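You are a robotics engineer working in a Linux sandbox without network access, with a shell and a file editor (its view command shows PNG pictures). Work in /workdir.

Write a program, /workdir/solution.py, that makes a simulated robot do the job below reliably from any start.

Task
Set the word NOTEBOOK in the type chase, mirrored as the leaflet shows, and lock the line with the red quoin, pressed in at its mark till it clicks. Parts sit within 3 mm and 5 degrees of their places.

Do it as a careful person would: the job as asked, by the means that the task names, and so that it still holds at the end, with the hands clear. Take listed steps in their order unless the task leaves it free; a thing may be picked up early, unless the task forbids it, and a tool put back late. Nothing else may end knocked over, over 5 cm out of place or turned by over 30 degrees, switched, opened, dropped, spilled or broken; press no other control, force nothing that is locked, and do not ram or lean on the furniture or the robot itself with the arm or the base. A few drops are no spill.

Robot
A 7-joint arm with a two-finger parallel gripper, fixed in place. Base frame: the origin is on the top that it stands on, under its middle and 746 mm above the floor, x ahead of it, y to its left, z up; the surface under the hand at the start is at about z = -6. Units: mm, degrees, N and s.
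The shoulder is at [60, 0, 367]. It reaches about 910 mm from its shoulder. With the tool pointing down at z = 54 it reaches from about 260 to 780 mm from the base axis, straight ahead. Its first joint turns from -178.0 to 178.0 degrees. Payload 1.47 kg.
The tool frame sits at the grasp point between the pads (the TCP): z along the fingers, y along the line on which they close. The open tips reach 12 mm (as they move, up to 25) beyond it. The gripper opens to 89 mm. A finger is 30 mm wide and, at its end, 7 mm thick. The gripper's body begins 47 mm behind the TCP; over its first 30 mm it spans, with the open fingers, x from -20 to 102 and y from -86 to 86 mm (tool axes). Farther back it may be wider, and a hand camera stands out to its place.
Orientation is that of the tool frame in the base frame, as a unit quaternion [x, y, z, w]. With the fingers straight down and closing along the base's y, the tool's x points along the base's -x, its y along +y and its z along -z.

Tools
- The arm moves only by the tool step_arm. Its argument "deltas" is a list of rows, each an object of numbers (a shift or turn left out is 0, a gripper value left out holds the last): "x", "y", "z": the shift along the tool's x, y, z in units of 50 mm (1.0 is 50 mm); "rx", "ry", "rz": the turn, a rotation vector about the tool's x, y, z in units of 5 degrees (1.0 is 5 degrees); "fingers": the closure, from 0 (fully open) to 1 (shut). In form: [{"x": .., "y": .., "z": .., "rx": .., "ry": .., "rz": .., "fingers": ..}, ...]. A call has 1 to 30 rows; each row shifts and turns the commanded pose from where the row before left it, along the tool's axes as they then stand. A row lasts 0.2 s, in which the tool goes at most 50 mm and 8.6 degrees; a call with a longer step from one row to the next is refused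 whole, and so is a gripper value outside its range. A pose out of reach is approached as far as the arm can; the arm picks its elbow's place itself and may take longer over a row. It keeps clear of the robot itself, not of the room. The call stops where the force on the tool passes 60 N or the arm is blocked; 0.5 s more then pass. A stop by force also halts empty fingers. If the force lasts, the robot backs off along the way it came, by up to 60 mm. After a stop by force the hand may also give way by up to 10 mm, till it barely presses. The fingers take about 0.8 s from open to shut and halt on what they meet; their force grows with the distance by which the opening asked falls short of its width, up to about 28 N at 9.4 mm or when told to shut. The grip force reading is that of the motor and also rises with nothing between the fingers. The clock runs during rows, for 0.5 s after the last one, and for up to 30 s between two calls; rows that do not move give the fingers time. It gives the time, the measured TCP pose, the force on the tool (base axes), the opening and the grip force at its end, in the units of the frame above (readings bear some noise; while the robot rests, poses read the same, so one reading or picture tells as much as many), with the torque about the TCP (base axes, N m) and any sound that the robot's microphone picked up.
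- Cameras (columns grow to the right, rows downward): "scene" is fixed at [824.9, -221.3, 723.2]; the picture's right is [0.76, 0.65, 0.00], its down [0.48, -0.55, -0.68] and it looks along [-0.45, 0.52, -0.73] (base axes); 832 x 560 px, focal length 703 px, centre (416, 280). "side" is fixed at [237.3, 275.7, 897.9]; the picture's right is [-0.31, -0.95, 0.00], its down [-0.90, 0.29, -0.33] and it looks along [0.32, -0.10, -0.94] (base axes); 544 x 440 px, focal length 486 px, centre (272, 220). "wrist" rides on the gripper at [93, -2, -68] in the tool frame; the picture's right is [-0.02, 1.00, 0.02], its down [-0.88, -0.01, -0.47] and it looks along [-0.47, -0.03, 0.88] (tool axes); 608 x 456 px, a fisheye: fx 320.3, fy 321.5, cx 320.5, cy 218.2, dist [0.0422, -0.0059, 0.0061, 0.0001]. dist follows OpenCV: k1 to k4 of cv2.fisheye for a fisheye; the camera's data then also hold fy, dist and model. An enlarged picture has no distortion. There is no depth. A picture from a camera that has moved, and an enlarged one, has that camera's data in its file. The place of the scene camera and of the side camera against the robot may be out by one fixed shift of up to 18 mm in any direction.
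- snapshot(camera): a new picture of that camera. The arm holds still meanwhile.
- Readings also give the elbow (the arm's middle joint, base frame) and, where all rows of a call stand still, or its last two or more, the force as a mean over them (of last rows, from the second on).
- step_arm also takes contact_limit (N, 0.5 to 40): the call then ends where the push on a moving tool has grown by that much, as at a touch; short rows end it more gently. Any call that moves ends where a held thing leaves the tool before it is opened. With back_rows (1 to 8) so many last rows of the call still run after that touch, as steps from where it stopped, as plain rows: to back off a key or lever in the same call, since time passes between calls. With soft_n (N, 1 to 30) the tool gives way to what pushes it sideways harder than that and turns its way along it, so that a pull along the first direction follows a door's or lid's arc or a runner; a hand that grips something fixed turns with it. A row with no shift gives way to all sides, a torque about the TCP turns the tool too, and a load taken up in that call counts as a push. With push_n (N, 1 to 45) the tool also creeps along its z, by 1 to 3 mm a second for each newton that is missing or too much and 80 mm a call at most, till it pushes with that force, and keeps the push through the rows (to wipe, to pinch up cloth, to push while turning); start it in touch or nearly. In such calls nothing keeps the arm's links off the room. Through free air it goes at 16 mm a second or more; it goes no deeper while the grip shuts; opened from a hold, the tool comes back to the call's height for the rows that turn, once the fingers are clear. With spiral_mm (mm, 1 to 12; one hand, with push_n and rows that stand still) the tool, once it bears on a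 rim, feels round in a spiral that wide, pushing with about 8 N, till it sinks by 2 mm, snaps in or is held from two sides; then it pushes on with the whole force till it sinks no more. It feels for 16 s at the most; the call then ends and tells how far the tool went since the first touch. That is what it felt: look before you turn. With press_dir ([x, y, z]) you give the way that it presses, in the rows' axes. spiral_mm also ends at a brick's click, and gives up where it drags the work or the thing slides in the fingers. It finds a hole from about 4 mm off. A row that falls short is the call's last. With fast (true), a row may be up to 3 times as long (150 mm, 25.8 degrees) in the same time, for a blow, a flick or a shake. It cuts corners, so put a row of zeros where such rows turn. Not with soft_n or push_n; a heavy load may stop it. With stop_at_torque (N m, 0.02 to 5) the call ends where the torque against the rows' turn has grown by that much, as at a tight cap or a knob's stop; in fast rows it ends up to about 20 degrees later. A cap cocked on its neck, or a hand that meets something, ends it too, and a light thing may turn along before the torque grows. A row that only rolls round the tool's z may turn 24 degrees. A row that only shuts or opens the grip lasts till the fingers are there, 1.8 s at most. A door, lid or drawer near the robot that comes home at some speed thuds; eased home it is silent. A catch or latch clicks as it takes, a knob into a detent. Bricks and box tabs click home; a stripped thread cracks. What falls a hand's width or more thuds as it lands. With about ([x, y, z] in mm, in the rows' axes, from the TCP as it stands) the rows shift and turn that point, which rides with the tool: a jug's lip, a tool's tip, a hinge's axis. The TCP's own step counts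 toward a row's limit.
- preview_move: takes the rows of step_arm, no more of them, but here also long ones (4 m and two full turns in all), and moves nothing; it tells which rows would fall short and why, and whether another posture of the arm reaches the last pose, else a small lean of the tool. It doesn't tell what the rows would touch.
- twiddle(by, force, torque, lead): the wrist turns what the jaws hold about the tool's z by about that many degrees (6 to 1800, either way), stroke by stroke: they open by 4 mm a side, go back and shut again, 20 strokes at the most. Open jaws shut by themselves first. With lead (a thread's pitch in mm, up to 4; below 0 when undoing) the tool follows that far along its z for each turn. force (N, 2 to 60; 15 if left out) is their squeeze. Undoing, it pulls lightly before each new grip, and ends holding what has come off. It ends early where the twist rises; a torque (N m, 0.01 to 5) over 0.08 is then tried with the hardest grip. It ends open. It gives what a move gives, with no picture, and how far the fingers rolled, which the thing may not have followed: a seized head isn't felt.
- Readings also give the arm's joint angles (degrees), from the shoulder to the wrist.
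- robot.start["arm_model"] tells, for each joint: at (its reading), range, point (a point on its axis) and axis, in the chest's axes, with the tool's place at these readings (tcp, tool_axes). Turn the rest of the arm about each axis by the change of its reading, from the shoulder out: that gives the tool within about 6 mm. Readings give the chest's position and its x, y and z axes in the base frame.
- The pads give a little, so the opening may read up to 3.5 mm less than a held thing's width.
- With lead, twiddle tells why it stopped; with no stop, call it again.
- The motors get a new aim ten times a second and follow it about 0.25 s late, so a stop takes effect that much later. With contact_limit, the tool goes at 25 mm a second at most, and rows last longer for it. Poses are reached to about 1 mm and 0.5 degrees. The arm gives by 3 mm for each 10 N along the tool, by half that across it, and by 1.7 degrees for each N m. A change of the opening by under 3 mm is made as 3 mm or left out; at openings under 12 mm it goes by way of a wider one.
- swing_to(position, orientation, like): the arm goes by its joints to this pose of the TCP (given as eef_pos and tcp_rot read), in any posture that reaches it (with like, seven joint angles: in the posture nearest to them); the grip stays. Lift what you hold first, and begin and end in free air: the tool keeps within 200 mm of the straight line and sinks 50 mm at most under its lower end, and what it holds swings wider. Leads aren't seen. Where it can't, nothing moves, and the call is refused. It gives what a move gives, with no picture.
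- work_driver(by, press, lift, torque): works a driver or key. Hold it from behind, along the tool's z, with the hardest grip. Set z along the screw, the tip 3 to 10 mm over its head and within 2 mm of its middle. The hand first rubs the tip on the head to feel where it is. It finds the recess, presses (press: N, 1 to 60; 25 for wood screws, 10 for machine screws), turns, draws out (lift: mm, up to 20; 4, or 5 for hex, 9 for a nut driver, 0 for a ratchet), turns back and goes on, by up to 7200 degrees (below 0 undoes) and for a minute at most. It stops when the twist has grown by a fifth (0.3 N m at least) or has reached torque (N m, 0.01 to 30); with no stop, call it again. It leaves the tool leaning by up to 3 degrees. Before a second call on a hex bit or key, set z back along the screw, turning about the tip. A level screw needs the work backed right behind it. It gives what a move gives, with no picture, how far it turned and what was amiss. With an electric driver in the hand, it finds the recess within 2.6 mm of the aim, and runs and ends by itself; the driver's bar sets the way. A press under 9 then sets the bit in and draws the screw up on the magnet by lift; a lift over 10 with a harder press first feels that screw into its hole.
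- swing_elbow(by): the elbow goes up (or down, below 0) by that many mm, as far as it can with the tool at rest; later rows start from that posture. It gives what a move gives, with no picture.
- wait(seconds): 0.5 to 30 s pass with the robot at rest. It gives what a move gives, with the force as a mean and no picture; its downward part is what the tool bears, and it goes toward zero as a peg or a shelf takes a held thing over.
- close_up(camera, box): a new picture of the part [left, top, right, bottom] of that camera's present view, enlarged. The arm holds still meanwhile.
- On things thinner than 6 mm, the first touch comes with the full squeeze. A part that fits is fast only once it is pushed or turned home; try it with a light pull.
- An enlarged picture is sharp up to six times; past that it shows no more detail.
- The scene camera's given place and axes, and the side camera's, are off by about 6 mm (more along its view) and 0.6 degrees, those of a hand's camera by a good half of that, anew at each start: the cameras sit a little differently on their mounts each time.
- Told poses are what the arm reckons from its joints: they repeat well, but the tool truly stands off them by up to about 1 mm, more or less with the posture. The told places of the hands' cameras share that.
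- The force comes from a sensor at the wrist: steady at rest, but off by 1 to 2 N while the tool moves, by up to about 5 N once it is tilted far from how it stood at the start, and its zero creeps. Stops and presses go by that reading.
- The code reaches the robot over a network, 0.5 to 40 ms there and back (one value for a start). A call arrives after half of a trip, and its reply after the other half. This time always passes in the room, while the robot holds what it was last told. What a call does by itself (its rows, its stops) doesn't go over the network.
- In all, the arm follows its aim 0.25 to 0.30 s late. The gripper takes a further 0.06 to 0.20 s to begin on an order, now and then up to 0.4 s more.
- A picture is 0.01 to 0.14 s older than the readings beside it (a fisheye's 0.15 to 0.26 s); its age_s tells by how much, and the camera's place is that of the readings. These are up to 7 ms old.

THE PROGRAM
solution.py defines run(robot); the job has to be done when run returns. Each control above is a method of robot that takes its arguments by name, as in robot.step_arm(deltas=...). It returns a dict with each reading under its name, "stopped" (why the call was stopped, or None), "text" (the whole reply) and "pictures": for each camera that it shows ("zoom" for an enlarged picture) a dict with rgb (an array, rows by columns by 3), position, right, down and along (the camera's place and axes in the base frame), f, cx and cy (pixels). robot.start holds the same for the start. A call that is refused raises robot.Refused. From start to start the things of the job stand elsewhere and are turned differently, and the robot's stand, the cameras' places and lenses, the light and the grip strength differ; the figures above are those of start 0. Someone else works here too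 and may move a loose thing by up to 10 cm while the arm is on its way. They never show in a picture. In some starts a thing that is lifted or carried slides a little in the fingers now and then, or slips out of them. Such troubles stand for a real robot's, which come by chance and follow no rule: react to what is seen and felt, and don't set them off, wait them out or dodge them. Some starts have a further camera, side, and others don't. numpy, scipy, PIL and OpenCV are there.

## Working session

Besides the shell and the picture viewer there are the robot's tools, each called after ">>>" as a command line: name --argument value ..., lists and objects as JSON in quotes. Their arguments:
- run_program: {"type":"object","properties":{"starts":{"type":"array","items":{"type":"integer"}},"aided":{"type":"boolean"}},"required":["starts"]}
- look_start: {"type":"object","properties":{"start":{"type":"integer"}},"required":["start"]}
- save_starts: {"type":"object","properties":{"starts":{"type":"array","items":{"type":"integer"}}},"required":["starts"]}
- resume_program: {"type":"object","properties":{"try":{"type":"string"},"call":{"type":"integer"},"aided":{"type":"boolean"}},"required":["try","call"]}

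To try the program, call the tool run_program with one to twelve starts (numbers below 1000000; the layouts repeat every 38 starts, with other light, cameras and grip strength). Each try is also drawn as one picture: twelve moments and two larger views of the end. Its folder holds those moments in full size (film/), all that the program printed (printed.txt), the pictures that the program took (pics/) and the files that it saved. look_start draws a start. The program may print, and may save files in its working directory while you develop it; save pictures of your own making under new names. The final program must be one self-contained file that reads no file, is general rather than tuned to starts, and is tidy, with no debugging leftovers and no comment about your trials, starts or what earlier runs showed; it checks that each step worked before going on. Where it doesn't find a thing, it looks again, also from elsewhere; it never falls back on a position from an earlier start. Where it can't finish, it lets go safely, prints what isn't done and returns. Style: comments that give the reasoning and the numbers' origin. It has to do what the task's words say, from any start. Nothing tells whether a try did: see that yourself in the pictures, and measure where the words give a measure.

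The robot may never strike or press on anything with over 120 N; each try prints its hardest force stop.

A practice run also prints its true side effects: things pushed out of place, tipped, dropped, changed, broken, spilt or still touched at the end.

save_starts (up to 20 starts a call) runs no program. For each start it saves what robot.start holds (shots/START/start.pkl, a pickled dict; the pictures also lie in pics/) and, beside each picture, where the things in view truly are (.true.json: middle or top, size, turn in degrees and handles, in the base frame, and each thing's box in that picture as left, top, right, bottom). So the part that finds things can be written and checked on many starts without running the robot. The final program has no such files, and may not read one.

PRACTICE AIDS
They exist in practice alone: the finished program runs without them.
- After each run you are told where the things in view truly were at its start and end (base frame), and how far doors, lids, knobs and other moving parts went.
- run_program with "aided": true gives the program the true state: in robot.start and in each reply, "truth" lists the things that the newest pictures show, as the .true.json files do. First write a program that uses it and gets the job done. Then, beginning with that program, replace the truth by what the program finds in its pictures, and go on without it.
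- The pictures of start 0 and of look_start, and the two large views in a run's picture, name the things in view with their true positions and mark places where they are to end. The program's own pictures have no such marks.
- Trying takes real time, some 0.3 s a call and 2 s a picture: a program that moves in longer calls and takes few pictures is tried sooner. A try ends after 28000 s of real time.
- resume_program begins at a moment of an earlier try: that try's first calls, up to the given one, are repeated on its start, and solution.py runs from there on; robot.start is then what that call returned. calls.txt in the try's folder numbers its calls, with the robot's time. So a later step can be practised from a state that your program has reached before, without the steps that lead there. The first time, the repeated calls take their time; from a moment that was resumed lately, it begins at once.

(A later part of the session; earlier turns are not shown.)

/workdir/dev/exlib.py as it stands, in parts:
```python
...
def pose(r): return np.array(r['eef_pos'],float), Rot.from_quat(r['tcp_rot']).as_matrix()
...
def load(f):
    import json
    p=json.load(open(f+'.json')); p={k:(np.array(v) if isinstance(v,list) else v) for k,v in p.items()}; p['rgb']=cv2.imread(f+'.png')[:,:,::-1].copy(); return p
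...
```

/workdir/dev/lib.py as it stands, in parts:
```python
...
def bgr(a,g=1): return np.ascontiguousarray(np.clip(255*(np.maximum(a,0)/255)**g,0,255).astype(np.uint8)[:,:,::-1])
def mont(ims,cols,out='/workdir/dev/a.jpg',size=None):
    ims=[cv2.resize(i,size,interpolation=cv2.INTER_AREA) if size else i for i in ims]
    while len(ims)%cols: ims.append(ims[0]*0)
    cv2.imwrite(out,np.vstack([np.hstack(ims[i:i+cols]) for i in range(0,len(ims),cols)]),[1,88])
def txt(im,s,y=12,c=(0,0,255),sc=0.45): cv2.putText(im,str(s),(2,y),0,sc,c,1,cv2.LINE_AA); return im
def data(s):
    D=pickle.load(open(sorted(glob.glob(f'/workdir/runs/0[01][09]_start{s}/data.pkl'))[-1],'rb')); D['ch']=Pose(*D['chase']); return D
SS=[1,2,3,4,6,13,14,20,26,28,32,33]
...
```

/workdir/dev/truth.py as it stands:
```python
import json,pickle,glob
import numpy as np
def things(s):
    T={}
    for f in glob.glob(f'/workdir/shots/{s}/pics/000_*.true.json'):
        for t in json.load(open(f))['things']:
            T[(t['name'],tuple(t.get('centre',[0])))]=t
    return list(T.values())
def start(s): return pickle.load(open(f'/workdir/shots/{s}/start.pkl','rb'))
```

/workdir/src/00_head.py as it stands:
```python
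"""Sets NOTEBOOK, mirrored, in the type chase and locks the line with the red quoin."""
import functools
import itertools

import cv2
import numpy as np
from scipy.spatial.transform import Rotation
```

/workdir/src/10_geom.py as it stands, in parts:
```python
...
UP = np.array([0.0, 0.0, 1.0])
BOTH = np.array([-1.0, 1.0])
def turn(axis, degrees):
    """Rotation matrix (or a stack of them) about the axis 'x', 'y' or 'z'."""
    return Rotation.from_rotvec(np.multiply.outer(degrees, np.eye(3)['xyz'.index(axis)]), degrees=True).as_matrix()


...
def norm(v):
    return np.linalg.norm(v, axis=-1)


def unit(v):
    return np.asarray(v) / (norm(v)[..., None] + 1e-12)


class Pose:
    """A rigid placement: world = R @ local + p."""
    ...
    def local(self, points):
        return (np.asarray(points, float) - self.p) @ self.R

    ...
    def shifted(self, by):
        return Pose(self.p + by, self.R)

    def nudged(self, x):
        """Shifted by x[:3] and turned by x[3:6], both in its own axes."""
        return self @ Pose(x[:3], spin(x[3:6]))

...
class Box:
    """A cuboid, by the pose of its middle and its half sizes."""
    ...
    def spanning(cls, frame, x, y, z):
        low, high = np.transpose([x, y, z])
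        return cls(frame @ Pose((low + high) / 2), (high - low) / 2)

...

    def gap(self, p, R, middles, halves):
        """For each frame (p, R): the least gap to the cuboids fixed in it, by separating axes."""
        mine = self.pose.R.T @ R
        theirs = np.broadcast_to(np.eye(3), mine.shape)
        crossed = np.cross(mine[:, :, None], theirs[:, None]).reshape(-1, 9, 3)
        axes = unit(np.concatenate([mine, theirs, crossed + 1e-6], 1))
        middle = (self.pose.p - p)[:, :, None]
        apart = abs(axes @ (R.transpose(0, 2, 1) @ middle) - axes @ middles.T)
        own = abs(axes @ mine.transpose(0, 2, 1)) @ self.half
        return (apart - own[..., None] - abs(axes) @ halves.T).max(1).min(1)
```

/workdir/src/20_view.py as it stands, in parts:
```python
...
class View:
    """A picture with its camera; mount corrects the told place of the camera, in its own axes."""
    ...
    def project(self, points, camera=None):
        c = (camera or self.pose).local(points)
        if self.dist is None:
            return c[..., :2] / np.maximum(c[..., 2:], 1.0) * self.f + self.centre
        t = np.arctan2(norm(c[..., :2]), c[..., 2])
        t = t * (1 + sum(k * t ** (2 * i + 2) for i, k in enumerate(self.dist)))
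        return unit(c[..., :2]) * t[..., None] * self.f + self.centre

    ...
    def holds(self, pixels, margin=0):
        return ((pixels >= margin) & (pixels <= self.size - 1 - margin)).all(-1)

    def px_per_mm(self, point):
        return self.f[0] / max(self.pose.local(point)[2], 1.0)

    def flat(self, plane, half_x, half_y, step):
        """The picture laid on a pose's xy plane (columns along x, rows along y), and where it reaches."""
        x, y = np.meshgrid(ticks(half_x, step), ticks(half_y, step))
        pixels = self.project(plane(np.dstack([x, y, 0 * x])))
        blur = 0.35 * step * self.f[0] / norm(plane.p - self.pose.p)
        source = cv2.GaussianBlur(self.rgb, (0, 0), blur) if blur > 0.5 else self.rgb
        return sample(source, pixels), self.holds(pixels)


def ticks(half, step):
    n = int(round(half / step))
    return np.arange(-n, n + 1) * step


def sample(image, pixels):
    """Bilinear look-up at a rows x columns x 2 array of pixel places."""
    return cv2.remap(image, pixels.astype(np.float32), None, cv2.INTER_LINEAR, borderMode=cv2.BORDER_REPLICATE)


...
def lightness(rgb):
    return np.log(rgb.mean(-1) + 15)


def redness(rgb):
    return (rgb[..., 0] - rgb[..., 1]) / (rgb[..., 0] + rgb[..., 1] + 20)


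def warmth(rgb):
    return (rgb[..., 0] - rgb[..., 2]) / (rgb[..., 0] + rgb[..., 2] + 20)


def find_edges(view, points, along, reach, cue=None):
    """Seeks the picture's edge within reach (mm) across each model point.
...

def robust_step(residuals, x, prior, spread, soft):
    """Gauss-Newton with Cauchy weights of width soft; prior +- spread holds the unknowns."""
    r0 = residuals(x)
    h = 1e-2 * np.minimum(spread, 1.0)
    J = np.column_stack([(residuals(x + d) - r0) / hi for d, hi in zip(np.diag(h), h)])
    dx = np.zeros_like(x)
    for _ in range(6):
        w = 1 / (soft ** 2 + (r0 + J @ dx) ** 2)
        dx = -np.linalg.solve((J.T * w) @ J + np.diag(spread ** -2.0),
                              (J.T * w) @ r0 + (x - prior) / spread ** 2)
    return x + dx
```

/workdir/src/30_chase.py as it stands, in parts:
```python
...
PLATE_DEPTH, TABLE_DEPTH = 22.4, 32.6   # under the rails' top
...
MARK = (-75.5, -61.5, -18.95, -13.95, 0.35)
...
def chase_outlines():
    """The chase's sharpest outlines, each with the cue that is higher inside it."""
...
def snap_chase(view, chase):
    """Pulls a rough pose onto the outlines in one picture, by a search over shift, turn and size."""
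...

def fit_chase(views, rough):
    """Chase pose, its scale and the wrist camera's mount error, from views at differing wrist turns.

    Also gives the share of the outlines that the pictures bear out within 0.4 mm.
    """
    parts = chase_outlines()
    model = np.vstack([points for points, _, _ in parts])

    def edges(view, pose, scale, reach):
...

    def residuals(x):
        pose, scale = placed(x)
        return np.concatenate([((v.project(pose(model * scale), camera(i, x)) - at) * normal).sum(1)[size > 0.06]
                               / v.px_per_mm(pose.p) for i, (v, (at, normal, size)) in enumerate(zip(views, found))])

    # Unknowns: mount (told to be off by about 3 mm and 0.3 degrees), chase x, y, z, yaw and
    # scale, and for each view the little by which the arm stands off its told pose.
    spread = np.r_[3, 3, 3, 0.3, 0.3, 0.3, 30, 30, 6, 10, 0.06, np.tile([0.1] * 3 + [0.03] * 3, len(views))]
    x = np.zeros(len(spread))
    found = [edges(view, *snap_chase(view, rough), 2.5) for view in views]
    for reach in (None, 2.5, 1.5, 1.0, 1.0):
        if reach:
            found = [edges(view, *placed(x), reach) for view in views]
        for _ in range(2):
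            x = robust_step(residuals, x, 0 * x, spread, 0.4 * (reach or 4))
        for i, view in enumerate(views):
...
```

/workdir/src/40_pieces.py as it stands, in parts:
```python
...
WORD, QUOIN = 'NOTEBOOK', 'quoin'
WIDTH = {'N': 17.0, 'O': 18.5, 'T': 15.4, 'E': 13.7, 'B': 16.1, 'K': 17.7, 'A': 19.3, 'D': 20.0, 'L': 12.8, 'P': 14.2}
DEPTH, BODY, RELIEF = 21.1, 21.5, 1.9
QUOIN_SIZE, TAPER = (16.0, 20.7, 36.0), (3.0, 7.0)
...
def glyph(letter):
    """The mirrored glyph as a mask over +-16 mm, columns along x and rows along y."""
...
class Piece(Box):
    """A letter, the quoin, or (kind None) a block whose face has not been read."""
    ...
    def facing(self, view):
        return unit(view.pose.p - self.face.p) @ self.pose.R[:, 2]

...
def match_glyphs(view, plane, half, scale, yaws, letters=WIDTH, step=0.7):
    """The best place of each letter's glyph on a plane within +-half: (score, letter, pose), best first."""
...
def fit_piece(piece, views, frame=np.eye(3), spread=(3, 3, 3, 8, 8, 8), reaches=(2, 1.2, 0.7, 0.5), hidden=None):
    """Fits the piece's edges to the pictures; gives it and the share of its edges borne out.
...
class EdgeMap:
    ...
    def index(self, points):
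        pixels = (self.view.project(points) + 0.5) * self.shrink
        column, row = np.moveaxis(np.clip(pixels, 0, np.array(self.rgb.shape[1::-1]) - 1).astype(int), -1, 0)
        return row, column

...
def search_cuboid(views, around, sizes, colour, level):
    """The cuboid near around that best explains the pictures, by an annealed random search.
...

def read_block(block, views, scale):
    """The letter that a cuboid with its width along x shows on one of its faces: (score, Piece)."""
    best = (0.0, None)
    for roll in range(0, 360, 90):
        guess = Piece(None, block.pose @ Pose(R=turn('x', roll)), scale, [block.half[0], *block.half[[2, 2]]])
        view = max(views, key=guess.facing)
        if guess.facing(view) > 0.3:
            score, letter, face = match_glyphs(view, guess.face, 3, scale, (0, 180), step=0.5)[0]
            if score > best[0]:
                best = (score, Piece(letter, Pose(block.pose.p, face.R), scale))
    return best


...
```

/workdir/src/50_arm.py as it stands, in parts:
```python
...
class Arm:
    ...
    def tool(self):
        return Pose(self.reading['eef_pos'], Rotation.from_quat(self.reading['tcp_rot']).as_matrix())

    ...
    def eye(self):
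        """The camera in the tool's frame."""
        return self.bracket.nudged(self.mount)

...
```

View /workdir/dev/a.jpg

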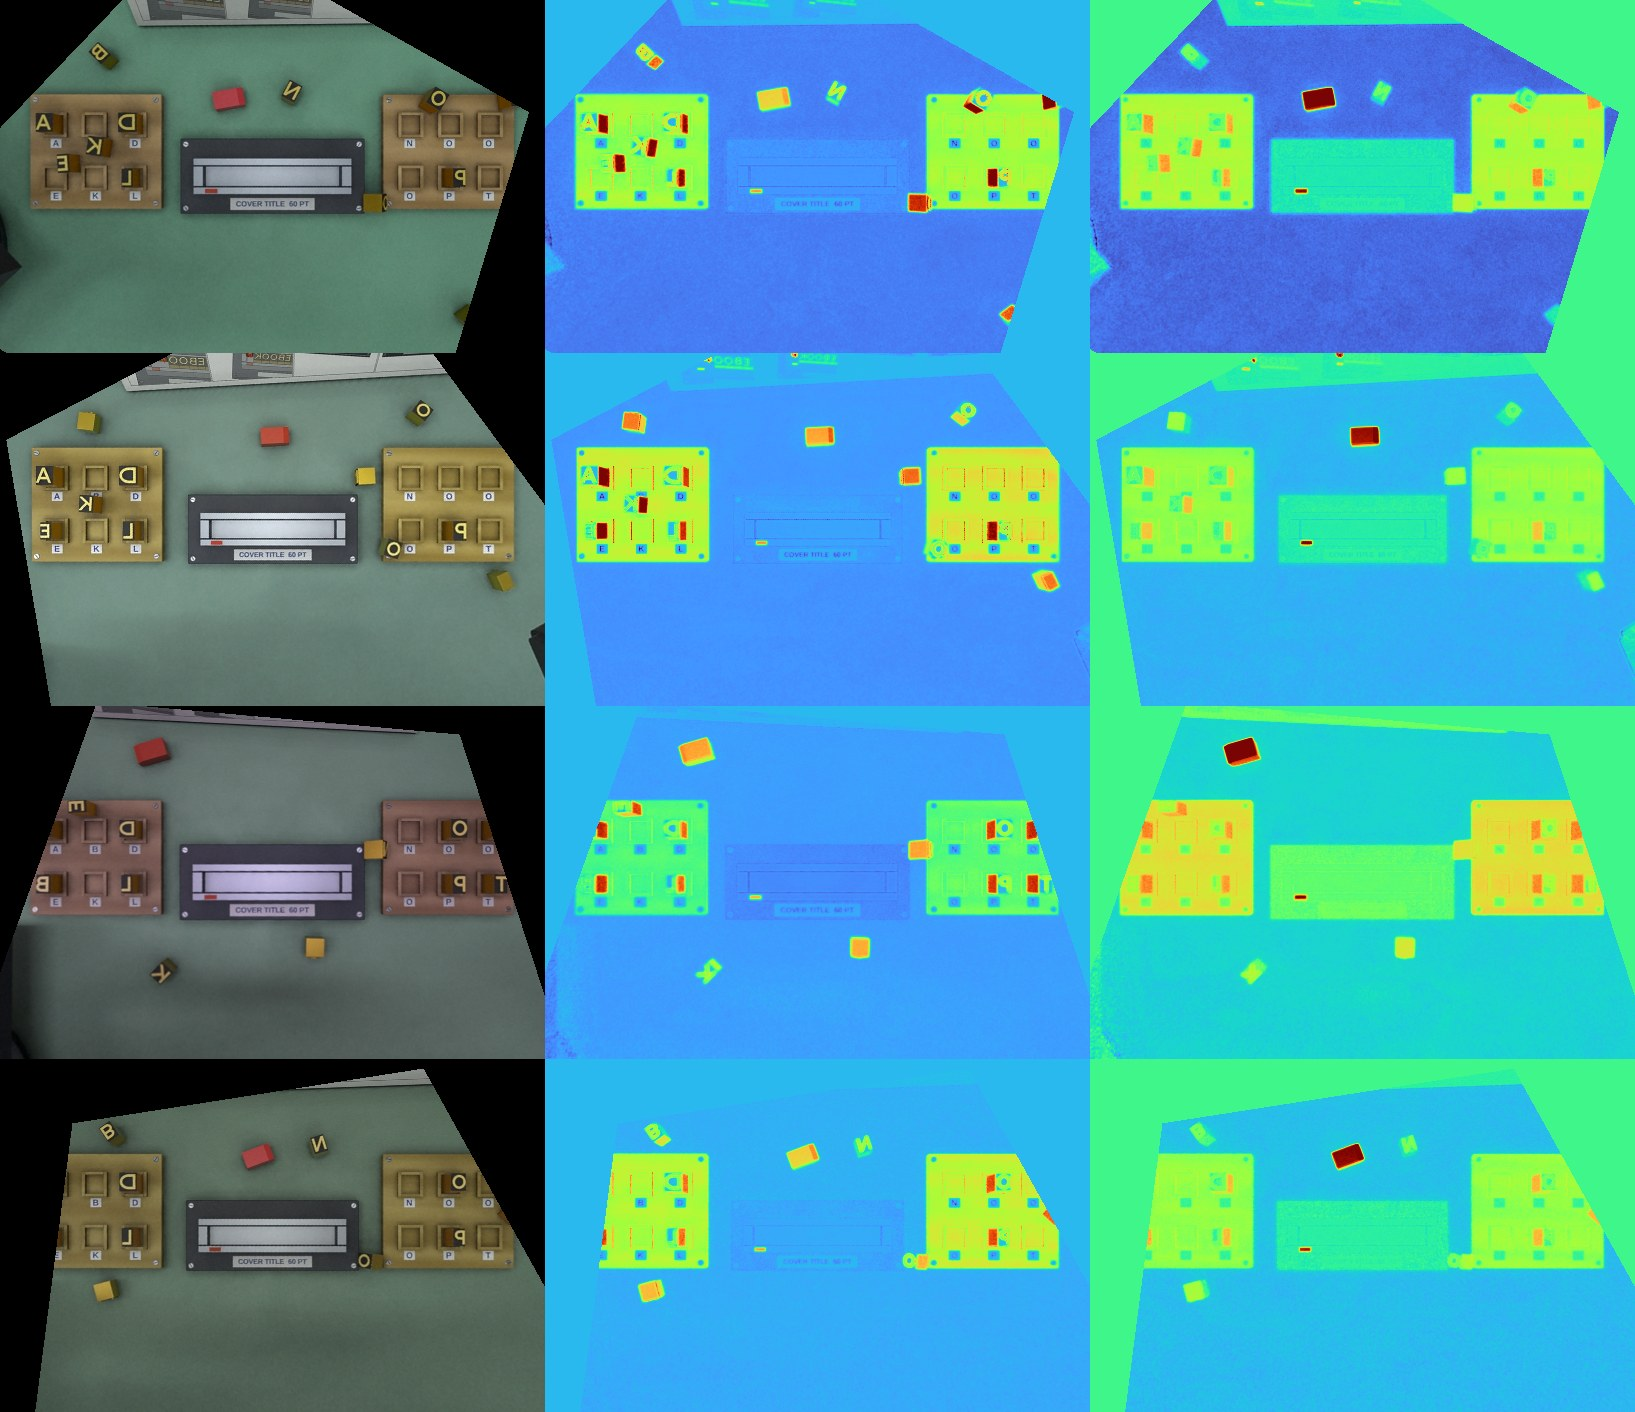

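```bash
cd /workdir && python - <<'E'
import re
def sub(f,a,b,n=1):
    s=open(f).read(); assert a in s,(f,a); open(f,'w').write(s.replace(a,b,n))
sub('src/00_head.py','from scipy.spatial.transform','from scipy.spatial import cKDTree\nfrom scipy.spatial.transform')
sub('src/10_geom.py','''    def gap(self, p, R, middles''','''    def hides(self, eye, points, margin=0):
        """Which points it covers, grown by margin, for someone looking from eye."""
        start = self.pose.local(points)
        way = self.pose.local(eye) - start
        share = (np.multiply.outer(BOTH, self.half + margin)[:, None] - start) / np.where(way == 0, 1e-9, way)
        return np.maximum(share.min(0).max(-1), 0) < np.minimum(share.max(0).min(-1), 1)

    def gap(self, p, R, middles''')
sub('src/20_view.py','''        source = cv2.GaussianBlur(self.rgb, (0, 0), blur) if blur > 0.5 else self.rgb
        return sample(source, pixels), self.holds(pixels)''','''        low = np.clip(pixels.min((0, 1)) - 10, 0, self.size - 2).astype(int)
        high = np.clip(pixels.max((0, 1)) + 10, low + 2, self.size).astype(int)
        part = self.rgb[low[1]:high[1], low[0]:high[0]]
        return sample(cv2.GaussianBlur(part, (0, 0), max(blur, 0.2)), pixels - low), self.holds(pixels)''')
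sub('src/40_pieces.py',"DEPTH, BODY, RELIEF = 21.1, 21.5, 1.9","DEPTH, BODY, RELIEF = 21.1, 21.5, 1.9")
s=open('src/40_pieces.py').read()
s=s[:s.index('def read_block')]+'''def certainty(piece, support, views):
    """From 0 to 1: how well edges and glyph bear a fitted piece out. Right fits give over 0.7."""
    if piece.kind not in WIDTH:
        return support
    weights = [max(piece.facing(view) - 0.3, 0) for view in views]
    likeness = [piece.likeness(view) if weight else 0 for view, weight in zip(views, weights)]
    return (support + np.dot(weights, likeness) / (sum(weights) + 1e-9)) / 2


def best_fit(guesses, views, **options):
    """Fits each guess; gives the certainty of the best and that piece."""
    fits = [fit_piece(guess, views, **options) for guess in guesses]
    return max([(0.0, None)] + [(certainty(*fit, views), fit[0]) for fit in fits], key=lambda fit: fit[0])


def letters_under(face, letter, scale):
    """Letters that the word doesn't need have sizes of their own."""
    return [Piece(letter, face @ Pose([0, 0, -size * (BODY / 2 + RELIEF)]), size)
            for size in ([scale] if letter in WORD else [0.94, 0.98, 1.02, 1.06])]


def standing_letters(views, spot, table, scale):
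    """Guesses for an upright letter near the spot: read in the steepest view, its height from the others."""
    steepest = max(views, key=lambda view: unit(view.pose.p - spot)[2])
    guesses = []
    for score, letter, face in match_glyphs(steepest, Pose(spot + 11 * UP), 17, scale, range(0, 360, 10))[:3]:
        if score > 0.6:
            sight = steepest.pose.p - face.p
            # It may stand on anything from the table to the rails.
            heights = table + scale * (BODY + RELIEF) + np.arange(-3, 36, 1.0)
            faces = [face.shifted(sight * (z - face.p[2]) / sight[2]) for z in heights]
            face = max(faces, key=lambda face: sum(letters_under(face, letter, scale)[-1].likeness(view) for view in views))
            guesses += letters_under(face, letter, scale)
    return guesses


def block_sides(block, scale):
    """The four ways in which a cuboid with its width along x can be a letter."""
    return [Piece(None, block.pose @ Pose(R=turn('x', roll)), scale, block.half) for roll in range(0, 360, 90)]


def block_letters(block, views, scale):
    """Guesses for the letter on whichever side of the cuboid shows a glyph."""
    guesses = []
    for side in block_sides(block, scale):
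        view = max(views, key=side.facing)
        if side.facing(view) > 0.4:
            for score, letter, face in match_glyphs(view, side.face, 3, scale, (0, 180), step=0.5)[:3]:
                if score > 0.5:
                    guesses += letters_under(Pose(side.face.p, face.R), letter, scale)
    return guesses


def find_cuboid(views, spot, scale, red):
    """The best cuboid of the quoin's or a letter's size near the spot, or None. Real ones score about 1."""
    sizes = [QUOIN_SIZE] * 2 if red else [(width, DEPTH, DEPTH) for width in (12.5, 20.5)]
    block, score = max((search_cuboid(views, spot, scale * np.array(sizes) / 2, reddish if red else brassy, level)
                        for level in (True, False)), key=lambda found: found[1])
    return block if score > 0.72 else None


def quoin_ends(block, scale):
    return [Piece(QUOIN, block.pose @ Pose(R=turn('x', roll)), scale) for roll in (0, 180)]


'''
open('src/40_pieces.py','w').write(s)
open('src/45_survey.py','w').write('''# ------------------------------------------------------------------ views from above

TRAY_HEIGHT, RIM_HEIGHT = 10.5, 4.5     # the trays' boards, and their pockets' rims on top
MAP_HALF, MAP_STEP = (520, 400), 1.5


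def map_points(plane):
    x, y = np.meshgrid(*(ticks(half, MAP_STEP) for half in MAP_HALF))
    return plane(np.dstack([x, y, 0 * x]))


def colour_maps(view, plane):
    """Warmth, redness and lightness on a plane, each against the table's, which fills most of any view."""
    rgb, seen = view.flat(plane, *MAP_HALF, MAP_STEP)
    rgb = cv2.GaussianBlur(rgb, (0, 0), 0.7)
    cues = np.array([warmth(rgb), redness(rgb), lightness(rgb)])
    table = seen & (cues[1] <= np.percentile(cues[1][seen], 40))
    return np.where(seen, cues - np.median(cues[:, table], 1)[:, None, None], np.nan)


def find_trays(views, ground):
    """The trays' boards: large, warm in some view, and table-green in none. They lie square to the chase."""
    warm, red, light = np.swapaxes([colour_maps(view, ground.shifted(TRAY_HEIGHT * UP)) for view in views], 0, 1)
    wood = ((warm > 0.13).any(0) & ~((warm < 0.08) & (red < 0.03) & (light > -0.45)).any(0)).astype(np.uint8)
    solid = cv2.morphologyEx(cv2.morphologyEx(wood, cv2.MORPH_CLOSE, np.ones((15, 15))), cv2.MORPH_OPEN, np.ones((55, 55)))
    xs, ys = (ticks(half, MAP_STEP) for half in MAP_HALF)
    trays = []
    for left, top, width, height, _ in cv2.connectedComponentsWithStats(solid)[2][1:]:
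        part = wood[top:top + height, left:left + width]
        columns, rows = left + np.flatnonzero(part.mean(0) > 0.6), top + np.flatnonzero(part.mean(1) > 0.6)
        if len(columns) and len(rows):
            trays.append(Box.spanning(ground, xs[columns[[0, -1]]], ys[rows[[0, -1]]], (-5, TRAY_HEIGHT)))
    return trays


def find_leaflet(views, ground):
    """The leaflet's foot (pose, half length): the long straight step from green to white behind the chase."""
    best = (150 * 0.015 / MAP_STEP, None)       # at least 150 mm of it have to show
    maps = np.array([colour_maps(view, ground)[1] for view in views], np.float32)
    x, y = np.meshgrid(ticks(430, MAP_STEP), np.arange(100, 290, MAP_STEP))
    for yaw in ticks(20, 0.5):
        pixels = ((np.dstack([x, y, 0 * x]) @ turn('z', yaw).T)[..., :2] + MAP_HALF) / MAP_STEP
        red = np.array([sample(layer, pixels) for layer in maps])
        step = np.clip(red[:, 4:] - red[:, :-4], 0, 0.04)
        gain = np.nansum(step, 0) / np.maximum(np.isfinite(step).sum(0), 1) - 0.018
        total = gain.cumsum(1)
        run = total - np.minimum.accumulate(total, 1)
        row, end = np.unravel_index(run.argmax(), run.shape)
        if run[row, end] > best[0]:
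            ends = x[0, [total[row, :end].argmin(), end]]
            foot = ground @ Pose(R=turn('z', yaw)) @ Pose([ends.mean(), y[row + 2, 0], 0])
            best = (run[row, end], (foot, np.ptp(ends) / 2))
    return best[1]


class Clues:
    """The brass and red patches of one view that nothing known accounts for yet."""

    def __init__(self, view, ground, trays):
        self.eye = view.pose.p
        warm, red, _ = np.nan_to_num(colour_maps(view, ground))
        chosen = warm > 0.2
        # On wood, brass shows as warmer still; the rims' shaded sides do too, but only as thin lines.
        broad = cv2.morphologyEx(warm, cv2.MORPH_OPEN, np.ones((3, 3)))[chosen]
        self.points, self.red = map_points(ground)[chosen], red[chosen] > 0.4
        self.open, self.height = np.ones(len(broad), bool), np.full(len(broad), 13.0)
        for tray in trays:
            over = tray.hides(self.eye, self.points, 3)
            if over.any():
                self.open[over] = broad[over] > np.median(broad[over]) + 0.13
                self.height[over] += 8

    def explain(self, box, margin):
        self.open &= ~box.hides(self.eye, self.points, margin)

    def strongest(self):
        """Area (mm2) of the densest patch, its place, whether it is red, and the patches' area round about."""
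        points = self.points[self.open]
        if not len(points):
            return 0, None, False, 0
        densest = points[cKDTree(points).query_ball_point(points, 14, return_length=True).argmax()]
        near = norm(points - densest) < 17
        middle = points[near].mean(0)
        sight = self.eye - middle
        return (near.sum() * MAP_STEP ** 2, middle + sight * self.height[self.open][near].mean() / sight[2],
                self.red[self.open][near].mean() > 0.4, (norm(points - densest) < 60).sum() * MAP_STEP ** 2)


''')
E
cat >> dev/lib.py <<'E'
def sub(f,a,b,n=1):
    f=glob.glob(f'/workdir/src/{f}*')[0]; s=open(f).read(); assert a in s,(f,a); open(f,'w').write(s.replace(a,b,n))
E
cd dev; cat > t7.py <<'E'
from lib import *
for s in SS:
    D=data(s); T=D['truth']; sc=D['scale']; ch=D['ch']; t0=time.process_time()
    V=[View(p,D['mount']) for t,p in D['views'] if t=='survey']+[View(D['views'][0][1],D['mount'])]
    g=ch@Pose([0,0,-sc*TABLE_DEPTH])
    trays=find_trays(V,g); foot=find_leaflet(V,g)
    L=[t for t in T if t['name']=='leaflet']
    if L: L=L[0]; tf=Pose([*L['centre'][:2],0],turn('z',L['yaw']))@Pose([0,-L['size'][1]/2,0]); L=(tf.local(foot[0].p)[:2].round(),round(foot[0].yaw-L['yaw'],1),L['size'])
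    print(s,[(g.local(t.pose.p)[:2],t.half[:2]) for t in trays],foot and (g.local(foot[0].p)[:2].round(),foot[1]),L,round(time.process_time()-t0,1))
    C=[Clues(v,g,trays) for v in V]
    sheet=Box.spanning(foot[0]@Pose(R=turn('x',-36)),(foot[1]+12)*BOTH,(-3,6),(0,345))
    for c in C: c.explain(sheet,0); c.explain(Box.spanning(ch,sc*np.array(MARK[:2]),sc*np.array(MARK[2:4]),(0,1)),3)
    out=[]; left=[t for t in T if 'type' in t['name'] or 'quoin' in t['name']]
    for k in range(40):
        area,spot,red,wide=max((c.strongest() for c in C),key=lambda a:a[0])
        if area<30: break
        W=[v for v in V if v.holds(v.project(spot),20)]
        t=min(T,key=lambda t:norm(spot-t['centre'])); d=norm(spot-t['centre'])
        cert,pc=best_fit(standing_letters(W,spot,g.p[2],sc),W,spread=(3,3,3,.1,.1,8)) if not red and len(W)>1 else (0,None)
        out.append(f"{t['name'][7]}{t['tilt'] or ''} d{d:.0f} a{area:.0f} {'red ' if red else ''}v{len(W)}"+(f" {pc.kind} {cert:.2f} e{norm(pc.pose.p+UP-t['centre']):.1f}" if pc else '')+(f' WIDE{wide}' if wide>2000 else ''))
        if d<25 and t in left: left.remove(t)
        for c in C: c.explain(pc if cert>0.6 else Box(Pose(t['centre'] if d<25 else spot),[19,19,13] if red else [14,14,13]),3)
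        if d<25 and out[-2:-1]==out[-1:]:
            for c in C: c.explain(Box(Pose(spot),[14,14,13]),3)
    print('   ',' | '.join(out),'MISSED',[t['name'] for t in left])
E
python t7.py | sed 's/np.float64//g;s/array//g'
```

```text
1 [(([-213.75,   30.  ]), ([81.75, 70.5 ])), (([211.5,  30. ]), ([84. , 70.5]))] (([-63., 190.]), (199.5)) (([-0.,  3.]), (-0.2), [389.0, 178.0, 246.0]) 0.7
     90 d5 a814 red v4 | k90 d3 a749 v3 | b d2 a673 v3 B 0.70 e0.7 | o29 d3 a628 v4 O 0.36 e7.4 | n d2 a585 v3 N 0.78 e1.1 | o d3 a583 v3 O 0.66 e0.9 | p d5 a531 v3 P 0.71 e2.4 | o d8 a520 v3 O 0.75 e0.5 | d d8 a508 v4 D 0.65 e2.1 | t d2 a380 v1 | e d7 a380 v3 E 0.61 e1.2 | a d9 a328 v3 A 0.73 e1.3 | l d6 a220 v3 L 0.66 e1.1 MISSED []
2 [(([-214.5,   30. ]), ([81. , 70.5])), (([214.5,  30. ]), ([81. , 70.5]))] (([ 47., 192.]), (219.75)) (([2., 4.]), (0.4), [425.0, 195.0, 268.0]) 0.8
     90 d6 a826 red v4 | n d3 a680 v4 N 0.67 e1.3 | o55 d8 a668 v3 | o d218 a619 v0 | t d3 a533 v2 T 0.67 e1.2 | b d2 a531 v3 B 0.66 e1.3 | o d8 a396 v2 O 0.68 e1.0 | e d5 a342 v3 E 0.57 e1.8 | a d8 a322 v3 A 0.66 e1.7 | p d7 a308 v3 P 0.72 e0.4 | k d8 a292 v3 K 0.66 e1.4 | l d6 a254 v3 L 0.63 e1.6 | d d9 a245 v4 D 0.51 e1.9 | o d10 a236 v3 O 0.72 e1.0 MISSED []
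3 [(([-214.5,   30. ]), ([81. , 70.5])), (([214.5,  30. ]), ([81. , 70.5]))] (([-45., 197.]), (211.5)) (([0., 3.]), (-0.7), [415.0, 190.0, 262.0]) 0.8
     90 d7 a776 red v3 | o90 d4 a686 v2 | o d3 a608 v4 O 0.69 e1.7 | t d4 a529 v2 T 0.65 e2.3 | n d4 a511 v2 N 0.70 e2.5 | k d7 a508 v3 K 0.71 e2.3 | e d3 a486 v3 E 0.62 e2.9 | d d8 a472 v3 D 0.67 e1.7 | a d9 a342 v2 A 0.67 e1.5 | p d7 a272 v3 P 0.70 e1.9 | o d9 a256 v3 O 0.69 e2.0 | b d8 a250 v3 B 0.61 e1.5 | l d6 a180 v4 L 0.57 e2.6 MISSED []
4 [(([-214.5,   30. ]), ([81. , 70.5])), (([213.75,  30.75]), ([81.75, 69.75]))] (([ 33., 196.]), (213.0)) (([3., 5.]), (0.7), [412.0, 189.0, 260.0]) 0.8
     90 d7 a830 red v4 | o d2 a603 v4 O 0.55 e1.6 | o90 d4 a587 v2 | o d2 a567 v3 O 0.64 e1.9 | n d2 a522 v3 N 0.66 e2.2 | t90 d3 a506 v2 | b d3 a436 v1 | p d4 a421 v3 P 0.54 e1.1 | e d6 a310 v3 E 0.53 e3.1 | a d9 a281 v3 A 0.56 e1.2 | k d8 a245 v3 K 0.48 e2.5 | d d10 a194 v3 D 0.58 e2.9 | l d6 a169 v3 L 0.58 e1.5 MISSED []
6 [(([-214.5,   30. ]), ([81. , 70.5])), (([213.75,  30.  ]), ([80.25, 70.5 ]))] (([ -7., 191.]), (227.25)) (([-0.,  3.]), (0.3), [443.0, 203.0, 280.0]) 0.7
     90 d7 a848 red v4 | b90 d5 a659 v3 | k d7 a612 red v3 | o d2 a583 v3 O 0.65 e0.6 | a d7 a536 red v3 | d d6 a515 v4 D 0.57 e3.1 | o d3 a515 v1 | e d5 a315 red v3 | p d9 a252 red v3 | t d10 a214 red v1 | l d5 a207 v4 L 0.49 e2.5 | o d8 a144 v3 O 0.64 e0.8 | n d5 a112 v3 N 0.64 e1.0 MISSED []
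13 [(([-213.,   30.]), ([81. , 70.5])), (([213.75,  30.  ]), ([80.25, 70.5 ]))] (([-89., 197.]), (210.0)) (([-0.,  3.]), (-0.6), [412.0, 189.0, 260.0]) 0.8
     90 d8 a862 red v4 | k90 d7 a792 v3 L 0.25 e40.0 | o d6 a695 v2 O 0.68 e5.1 | b d7 a585 v3 E 0.31 e27.4 | n d5 a572 v3 N 0.65 e3.9 | e d5 a518 v3 E 0.41 e12.5 | l d7 a506 v3 L 0.55 e5.0 | d d8 a486 v4 D 0.50 e4.9 | o d5 a484 v1 | t d8 a428 v2 T 0.73 e6.0 | a d10 a286 v3 A 0.57 e6.5 | p d8 a218 v3 P 0.65 e4.4 | o d14 a155 v3 O 0.68 e3.8 MISSED []
14 [(([-213.75,   30.  ]), ([80.25, 70.5 ])), (([214.5,  30. ]), ([79.5, 70.5]))] (([ 25., 184.]), (210.0)) (([0., 2.]), (-0.3), [411.0, 188.0, 260.0]) 0.8
     90 d6 a767 red v4 | b90 d6 a688 v3 L 0.31 e12.6 | n90 d6 a630 v4 L 0.35 e13.1 | t90 d4 a639 v3 L 0.30 e12.8 | o d3 a497 v3 O 0.70 e1.0 | o d3 a360 v1 | a d10 a333 v3 A 0.70 e0.7 | p d7 a308 v3 P 0.64 e0.8 | e d8 a302 v3 E 0.63 e0.3 | k d9 a234 v3 K 0.69 e0.3 | d d11 a184 v3 D 0.64 e0.2 | l d8 a178 v3 L 0.70 e1.1 | o d7 a130 v4 O 0.53 e0.7 MISSED []
20 [(([-215.25,   30.  ]), ([80.25, 70.5 ])), (([214.5,  30. ]), ([79.5, 70.5]))] (([-56., 174.]), (203.25)) (([-2.,  3.]), (0.1), [397.0, 182.0, 251.0]) 0.7
    o90 d239 a848 v1 WIDE3492.0 | o90 d289 a835 v0 WIDE3278.25 |  90 d5 a767 red v3 | b d6 a704 v3 B 0.67 e1.1 | o90 d3 a641 v2 L 0.29 e10.2 | o90 d334 a711 v0 | k90 d4 a637 v3 | o90 d286 a515 v1 | t d5 a369 v3 T 0.75 e1.5 | e d3 a353 v3 E 0.67 e0.5 | d d10 a297 v3 D 0.66 e0.6 | a d10 a277 v3 A 0.77 e3.3 | o d2 a268 v1 | p d9 a245 v3 P 0.76 e3.4 | o90 d244 a234 v1 | l d6 a194 v3 L 0.73 e1.6 | n d10 a160 v3 N 0.73 e1.4 | o d12 a155 v3 O 0.72 e1.4 MISSED []
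26 [(([-214.5 ,   30.75]), ([81.  , 69.75])), (([214.5 ,  30.75]), ([81.  , 69.75]))] (([-53., 193.]), (205.5)) (([-0.,  2.]), (0.1), [400.0, 183.0, 252.0]) 0.7
    k90 d5 a790 v3 L 0.33 e13.4 |  90 d6 a801 red v3 | n90 d5 a770 v3 | o90 d2 a770 v2 | o d4 a756 v2 O 0.67 e2.0 | t90 d5 a668 v1 | b d3 a644 v3 B 0.65 e1.3 | d d10 a434 v4 D 0.55 e0.8 | e d8 a416 v3 E 0.62 e0.9 | a d11 a360 v3 A 0.67 e0.9 | l d7 a268 v4 L 0.52 e1.6 | p d7 a243 v3 P 0.65 e2.8 | o d10 a176 v3 O 0.66 e1.4 MISSED []
28 [(([-214.5 ,   30.75]), ([79.5 , 69.75])), (([213.,  30.]), ([79.5, 69. ]))] (([-22., 198.]), (203.25)) (([-2.,  3.]), (-0.7), [401.0, 184.0, 253.0]) 0.6
     90 d10 a808 red v3 | o90 d4 a736 v4 | n55 d8 a709 v4 | k d2 a686 v4 K 0.57 e2.1 | p d9 a587 v4 P 0.58 e0.7 | o d10 a567 v4 O 0.61 e2.7 | o d10 a439 v2 O 0.60 e3.1 | b d5 a374 v3 B 0.64 e2.6 | t d9 a351 v3 T 0.59 e2.8 | a d6 a286 v2 A 0.69 e3.7 | e d6 a254 v3 E 0.70 e2.9 | l d4 a220 v3 L 0.69 e3.2 | d d6 a184 v3 D 0.64 e3.5 MISSED []
32 [(([-213.75,   30.  ]), ([80.25, 70.5 ])), (([214.5 ,  29.25]), ([81.  , 69.75]))] (([ 88., 185.]), (213.0)) (([-6.,  1.]), (-1.0), [434.0, 199.0, 274.0]) 0.6
     90 d6 a810 red v4 | k90 d5 a720 v4 | l d7 a542 v3 L 0.70 e1.7 | p d7 a511 v3 P 0.66 e1.3 | n d5 a526 v4 N 0.68 e1.4 | o54 d2 a508 v4 O 0.39 e10.0 | t d4 a414 v2 T 0.69 e1.0 | b d3 a400 v2 B 0.73 e0.7 | o d9 a256 v4 O 0.57 e0.9 | o d3 a214 v1 | a d9 a187 v1 | e d7 a184 v2 E 0.65 e0.9 | d d11 a155 v3 D 0.69 e1.2 MISSED []
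33 [(([-213.75,   30.  ]), ([81.75, 70.5 ])), (([214.5,  30. ]), ([81. , 70.5]))] (([-67., 182.]), (204.0)) (([1., 4.]), (0.0), [399.0, 183.0, 252.0]) 0.6
    k90 d3 a812 v4 |  90 d11 a808 red v3 | b90 d4 a776 v2 | o90 d4 a756 v3 L 0.22 e49.8 | o d1 a713 v2 O 0.71 e0.8 | n d1 a709 v4 N 0.75 e1.5 | t d2 a668 v2 T 0.64 e1.6 | o d10 a612 v4 O 0.58 e1.3 | p d7 a472 v4 P 0.67 e1.2 | a d9 a270 v2 A 0.63 e0.9 | e d7 a268 v3 E 0.66 e1.6 | l d11 a194 v3 L 0.70 e1.9 | d d11 a140 v3 D 0.63 e0.8 MISSED []
```

```bash
cd /workdir/dev && python - <<'E'
from lib import *
sub('30',"def fit_chase(views, rough):","def fit_chase(views, rough, height_spread=6):")
sub('30',"30, 30, 6, 10, 0.06","30, 30, height_spread, 10, 0.06")
sub('45',"red[chosen] > 0.4","(red > np.maximum(0.3, 0.85 * warm))[chosen]")
E
cat > t8.py <<'E'
from lib import *
ims=[]; CAL={}
for s in SS:
    D=data(s); V=[View(p) for t,p in D['views'] if t=='chase']
    r=D['ch'].shifted(UP*(D['touch']-25.4-D['table']))
    ch,sc,m,sup=fit_chase(V[-5:],r,0.1); CAL[s]=((ch.p,ch.R),sc,m)
    print(s,ch.p-D['ch'].p,round(sc-D['scale'],4),m,m-D['mount'])
    v=[View(p,m) for t,p in D['views'] if t=='fingers'][0]; tool=Pose(*D['ftool'][:2]); o=D['ftool'][2]
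    im=bgr(v.flat(tool@Pose([15,0,15],turn('y',90)@turn('z',90)),22,14,0.125)[0],0.7)
    for y in (-o/2,o/2): x=int(round((y+22)*8)); im[::4,x]=(0,0,255)
    im[int((14+10)*8),::4]=(0,0,255)
    ims.append(txt(im,s))
mont(ims,4); pickle.dump(CAL,open('cal.pkl','wb'))
E
python t8.py
```

```text
1 [-0.01 -0.01  0.07] -0.0 [ 1.94  2.36 -1.21  0.43 -0.04  0.08] [ 0.01  0.05 -0.05  0.    0.   -0.  ]
2 [ 0.    0.   -0.08] 0.0 [ 4.03  1.43  2.61  0.02 -0.32 -0.07] [ 0.01 -0.05  0.05 -0.    0.   -0.02]
3 [ 0.13 -0.06 -0.77] -0.001 [-0.45  0.92  0.54  0.48  0.08  0.45] [ 0.12 -0.4   0.86 -0.01 -0.07  0.14]
4 [ 0.   -0.   -0.03] -0.0 [ 2.78 -1.67  1.6   0.4   0.14 -0.01] [ 0.   -0.01  0.04  0.   -0.    0.01]
6 [-0.01  0.    0.21] 0.0001 [ 2.39 -2.17 -3.35  0.06  0.09  0.07] [ 0.04  0.13 -0.17  0.   -0.    0.01]
13 [-0.22  0.36 -3.14] 0.0009 [-3.27  3.8   6.47 -0.01 -0.23  0.21] [-0.37 -1.72  2.49 -0.05  0.    0.08]
14 [ 0.   -0.02 -0.28] -0.0001 [ 0.8   0.18 -2.66  0.   -0.03  0.08] [ 0.02 -0.11  0.28 -0.   -0.02  0.05]
20 [-0.03  0.03  0.82] -0.0 [ 2.81  4.21 -1.99 -0.1   0.02  0.13] [-0.01  0.52 -0.64  0.03  0.05 -0.1 ]
26 [ 0.    0.01 -0.41] -0.0004 [ 1.32 -1.12 -2.97  0.17  0.01 -0.  ] [-0.06 -0.28  0.39 -0.01  0.03 -0.05]
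28 [ 0.14 -0.04 -0.9 ] -0.0014 [ 1.49 -2.12  5.57  0.31  0.08  0.37] [ 0.13 -0.53  1.01 -0.   -0.05  0.11]
32 [ 0.01  0.01 -0.23] -0.0001 [-0.27 -1.01  6.59 -0.13 -0.08 -0.6 ] [ 0.02 -0.09  0.2   0.01 -0.02  0.03]
33 [-0.01 -0.    0.15] 0.0002 [-1.96  2.04  4.01 -0.45 -0.1  -0.11] [-0.    0.07 -0.16  0.    0.01 -0.02]
```

View /workdir/dev/a.jpg

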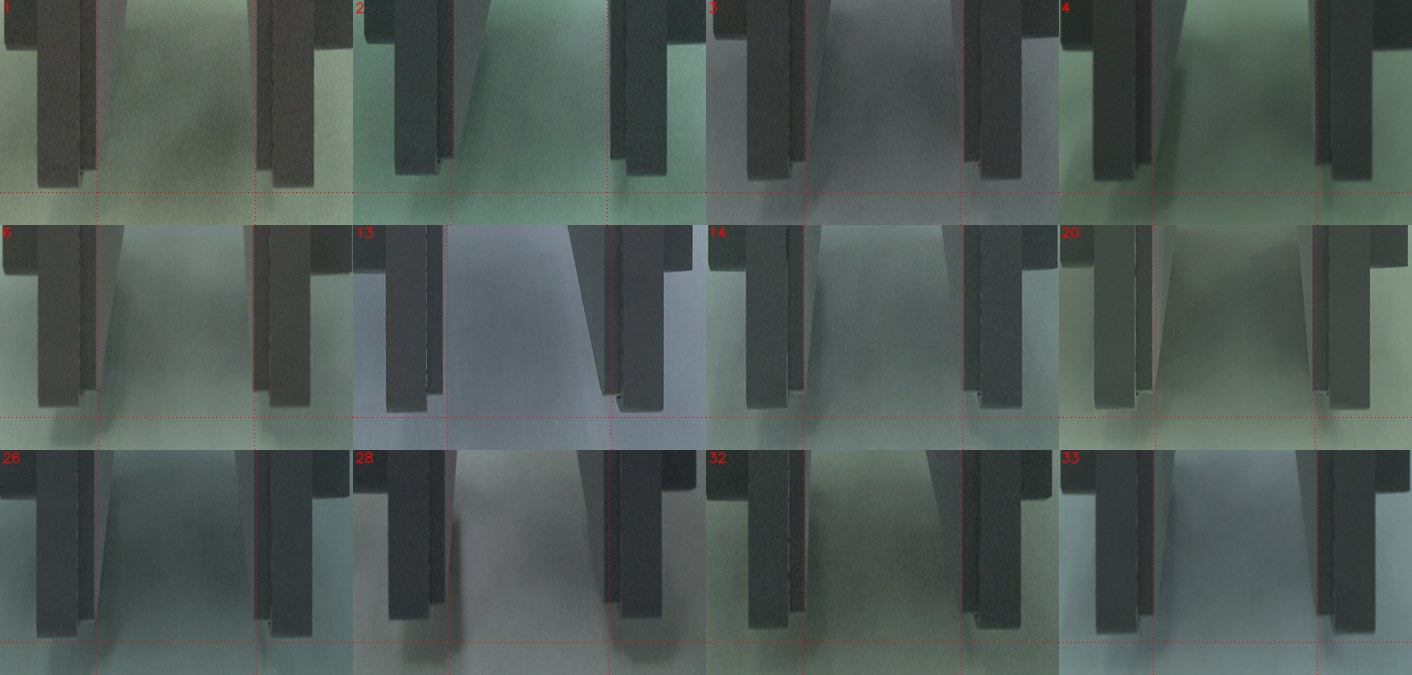

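```bash
cd /workdir/dev && python - <<'E'
from lib import *
s=open('../src/30_chase.py').read()
s=s[:s.index('def fit_chase')]+'''def finger_outline(opening):
    """The fingertips' ends and backs as the wrist camera sees them, in the tool's frame, with their directions."""
    ends = [(15, side * (opening / 2 + y), 23.4) for side in BOTH for y in np.linspace(3, 6, 10)]
    backs = [(15, side * (opening / 2 + 7), z) for side in BOTH for z in np.linspace(10, 20, 10)]
    return np.array(ends + backs), np.repeat([[0.0, 1.0, 0.0], UP], 20, 0)


def fit_chase(views, rough, fingers=None):
    """Chase pose, its scale and the wrist camera's mount error, from views at differing wrist turns.

    Also gives the share of the outlines that the pictures bear out within 0.4 mm. With fingers
    (a view of them, the tool's pose, the opening), the height of rough counts as felt by touch.
    """
    parts = chase_outlines()
    model = np.vstack([points for points, _, _ in parts])

    def edges(view, pose, scale, reach):
        found = [find_edges(view, pose(points * scale), along @ pose.R.T, reach, cue) for points, along, cue in parts]
        return [np.concatenate(column) for column in zip(*found)]

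    def placed(x):
        return rough.nudged([*x[6:9], 0, 0, x[9]]), 1 + x[10]

    def camera(i, x):
        return views[i].told.nudged(x[:6] + x[11 + 6 * i:17 + 6 * i])

    def residuals(x):
        pose, scale = placed(x)
        misses = [misfit(view, pose(model * scale), *edge, 0.06, camera(i, x)) for i, (view, edge) in enumerate(zip(views, found))]
        if tips:
            misses.append(misfit(fingers[0], *tips, 0.06, fingers[0].told.nudged(x[:6])))
        return np.concatenate(misses)

    # Unknowns: mount (told to be off by about 3 mm and 0.3 degrees), chase x, y, z, yaw and
    # scale, and for each view the little by which the arm stands off its told pose.
    spread = np.r_[3, 3, 3, 0.3, 0.3, 0.3, 30, 30, 0.1 if fingers else 6, 10, 0.06, np.tile([0.2] * 3 + [0.04] * 3, len(views))]
    x, tips = np.zeros(len(spread)), None
    found = [edges(view, *snap_chase(view, rough), 2.5) for view in views]
    for reach in (None, 2.5, 1.5, 1.0, 1.0):
        if reach:
            found = [edges(view, *placed(x), reach) for view in views]
        if reach and fingers:
            view, tool, opening = fingers
            points, along = finger_outline(opening)
            view.pose = view.told.nudged(x[:6])
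            tips = (tool(points), *find_edges(view, tool(points), along @ tool.R.T, reach))
        for _ in range(2):
            x = robust_step(residuals, x, 0 * x, spread, 0.4 * (reach or 4))
        for i, view in enumerate(views):
            view.pose = camera(i, x)
    return *placed(x), x[:6], (abs(residuals(x)) < 0.4).sum() / (len(model) * len(views))


'''
open('../src/30_chase.py','w').write(s)
sub('20','def robust_step','''def misfit(view, points, found, normal, size, least, camera=None):
    """How far (mm) the points lie off those of the edges found for them whose size is over least."""
    return ((view.project(points, camera) - found) * normal).sum(1)[size > least] / view.px_per_mm(points.mean(0))


def robust_step''')
E
cat > t8.py <<'E'
from lib import *
ims=[]; CAL={}
for s in SS:
    D=data(s); V=[View(p) for t,p in D['views'] if t=='chase']
    r=D['ch'].shifted(UP*(D['touch']-25.4-D['table']))
    v=[View(p) for t,p in D['views'] if t=='fingers'][0]; tool=Pose(*D['ftool'][:2]); o=D['ftool'][2]
    m0=fit_chase(V[-5:],r,(View(dict([p for t,p in D['views'] if t=='fingers'][0],rgb=v.rgb*0)),tool,o))[2]; v.pose=v.told.nudged(m0)
    P,A=finger_outline(o); e=find_edges(v,tool(P),A@tool.R.T,2.5); r0=misfit(v,tool(P),*e,-1)
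    ch,sc,m,sup=fit_chase(V[-5:],r,(v,tool,o)); CAL[s]=((ch.p,ch.R),sc,m)
    v.pose=v.told.nudged(m); r1=misfit(v,tool(P),*e,-1)
    # consistency on pieces
    S=[]
    for mm in (m0,m):
      E=[]
      for (ss,i,L,p,R) in pickle.load(open('up.pkl','rb')):
        if ss==s and L in 'NOEBK':
            W=[View(p,mm) for t,p in D['views'] if t==i]; t=D['truth'][i]
            pc,su=fit_piece(Piece(L,Pose(p+ch.p-D['ch'].p,R),sc),W,spread=(3,3,3,.1,.1,8)); E.append([su,*(pc.pose.p+UP*.95-t['centre'])])
      S.append(np.mean(E,0))
    print(s,ch.p-r.p,round(sc-D['scale'],4),np.median(r0.reshape(4,10),1),np.median(r1.reshape(4,10),1),*S)
pickle.dump(CAL,open('cal.pkl','wb'))
E
python t8.py
```

```text
1 [-0.14 -0.02  0.04] 0.0005 [ 0.62  0.59  0.55 -0.27] [ 0.06  0.03  0.29 -0.28] [ 0.95  0.31  0.46 -0.13] [0.98 0.24 0.25 0.36]
2 [-0.07 -0.02 -0.02] -0.0031 [-0.29 -0.22  0.29 -0.37] [-0.07 -0.    0.27 -0.27] [ 0.98 -0.07  0.11  0.65] [ 0.97 -0.18  0.24  0.26]
3 [-0.   -0.11  0.01] -0.0027 [ 0.06  0.03  0.2  -0.67] [ 0.01 -0.03  0.21 -0.46] [ 0.98  0.45 -1.2   0.75] [ 0.95  0.28 -1.2   0.58]
4 [-0.01 -0.11 -0.01] -0.0001 [-0.12 -0.12  0.63  0.23] [-0.04 -0.01  0.23 -0.07] [0.9  0.15 0.45 0.89] [0.93 0.12 0.22 0.68]
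6 [-0.06 -0.13 -0.02] -0.0 [0.03 0.05 0.61 0.06] [-0.03  0.    0.31 -0.13] [ 0.97 -0.56  0.11  0.5 ] [ 0.97 -0.57 -0.08  0.43]
13 [-0.19  0.22  0.05] 0.003 [0.53 0.56 0.83 0.44] [ 0.05  0.01  0.15 -0.01] [ 0.98 -0.36  0.2   0.32] [ 0.96 -0.27 -0.06  0.67]
14 [-0.07  0.08  0.01] -0.0001 [ 0.26  0.26  0.1  -0.45] [ 0.04  0.02  0.14 -0.24] [ 0.99 -0.08 -0.18  0.37] [ 0.98 -0.18 -0.03  0.46]
20 [-0.15 -0.1   0.  ] 0.0002 [0.25 0.38 0.8  0.31] [-0.04  0.03  0.21 -0.09] [0.94 0.31 0.32 0.01] [0.99 0.06 0.29 0.25]
26 [-0.16 -0.08  0.06] 0.001 [ 0.53  0.54  0.53 -0.1 ] [ 0.06  0.06  0.29 -0.16] [ 0.93  0.72 -0.32 -0.39] [ 0.95  0.72 -0.57 -0.01]
28 [ 0.28 -0.15 -0.06] -0.0045 [-0.98 -1.09  0.58  0.34] [-0.14 -0.16  0.22 -0.06] [ 0.91 -0.88 -0.6   1.67] [ 0.83 -0.74 -0.72  0.71]
32 [-0.05  0.01 -0.04] -0.0007 [-0.19 -0.17 -0.04 -0.46] [-0.04 -0.04  0.11 -0.21] [ 0.94  0.4  -0.57  0.08] [ 0.93  0.28 -0.56 -0.16]
33 [-0.11 -0.06 -0.  ] 0.0 [ 0.26  0.26  0.32 -0.3 ] [ 0.03  0.01  0.2  -0.19] [0.97 0.18 0.27 0.56] [0.95 0.04 0.12 0.61]
```

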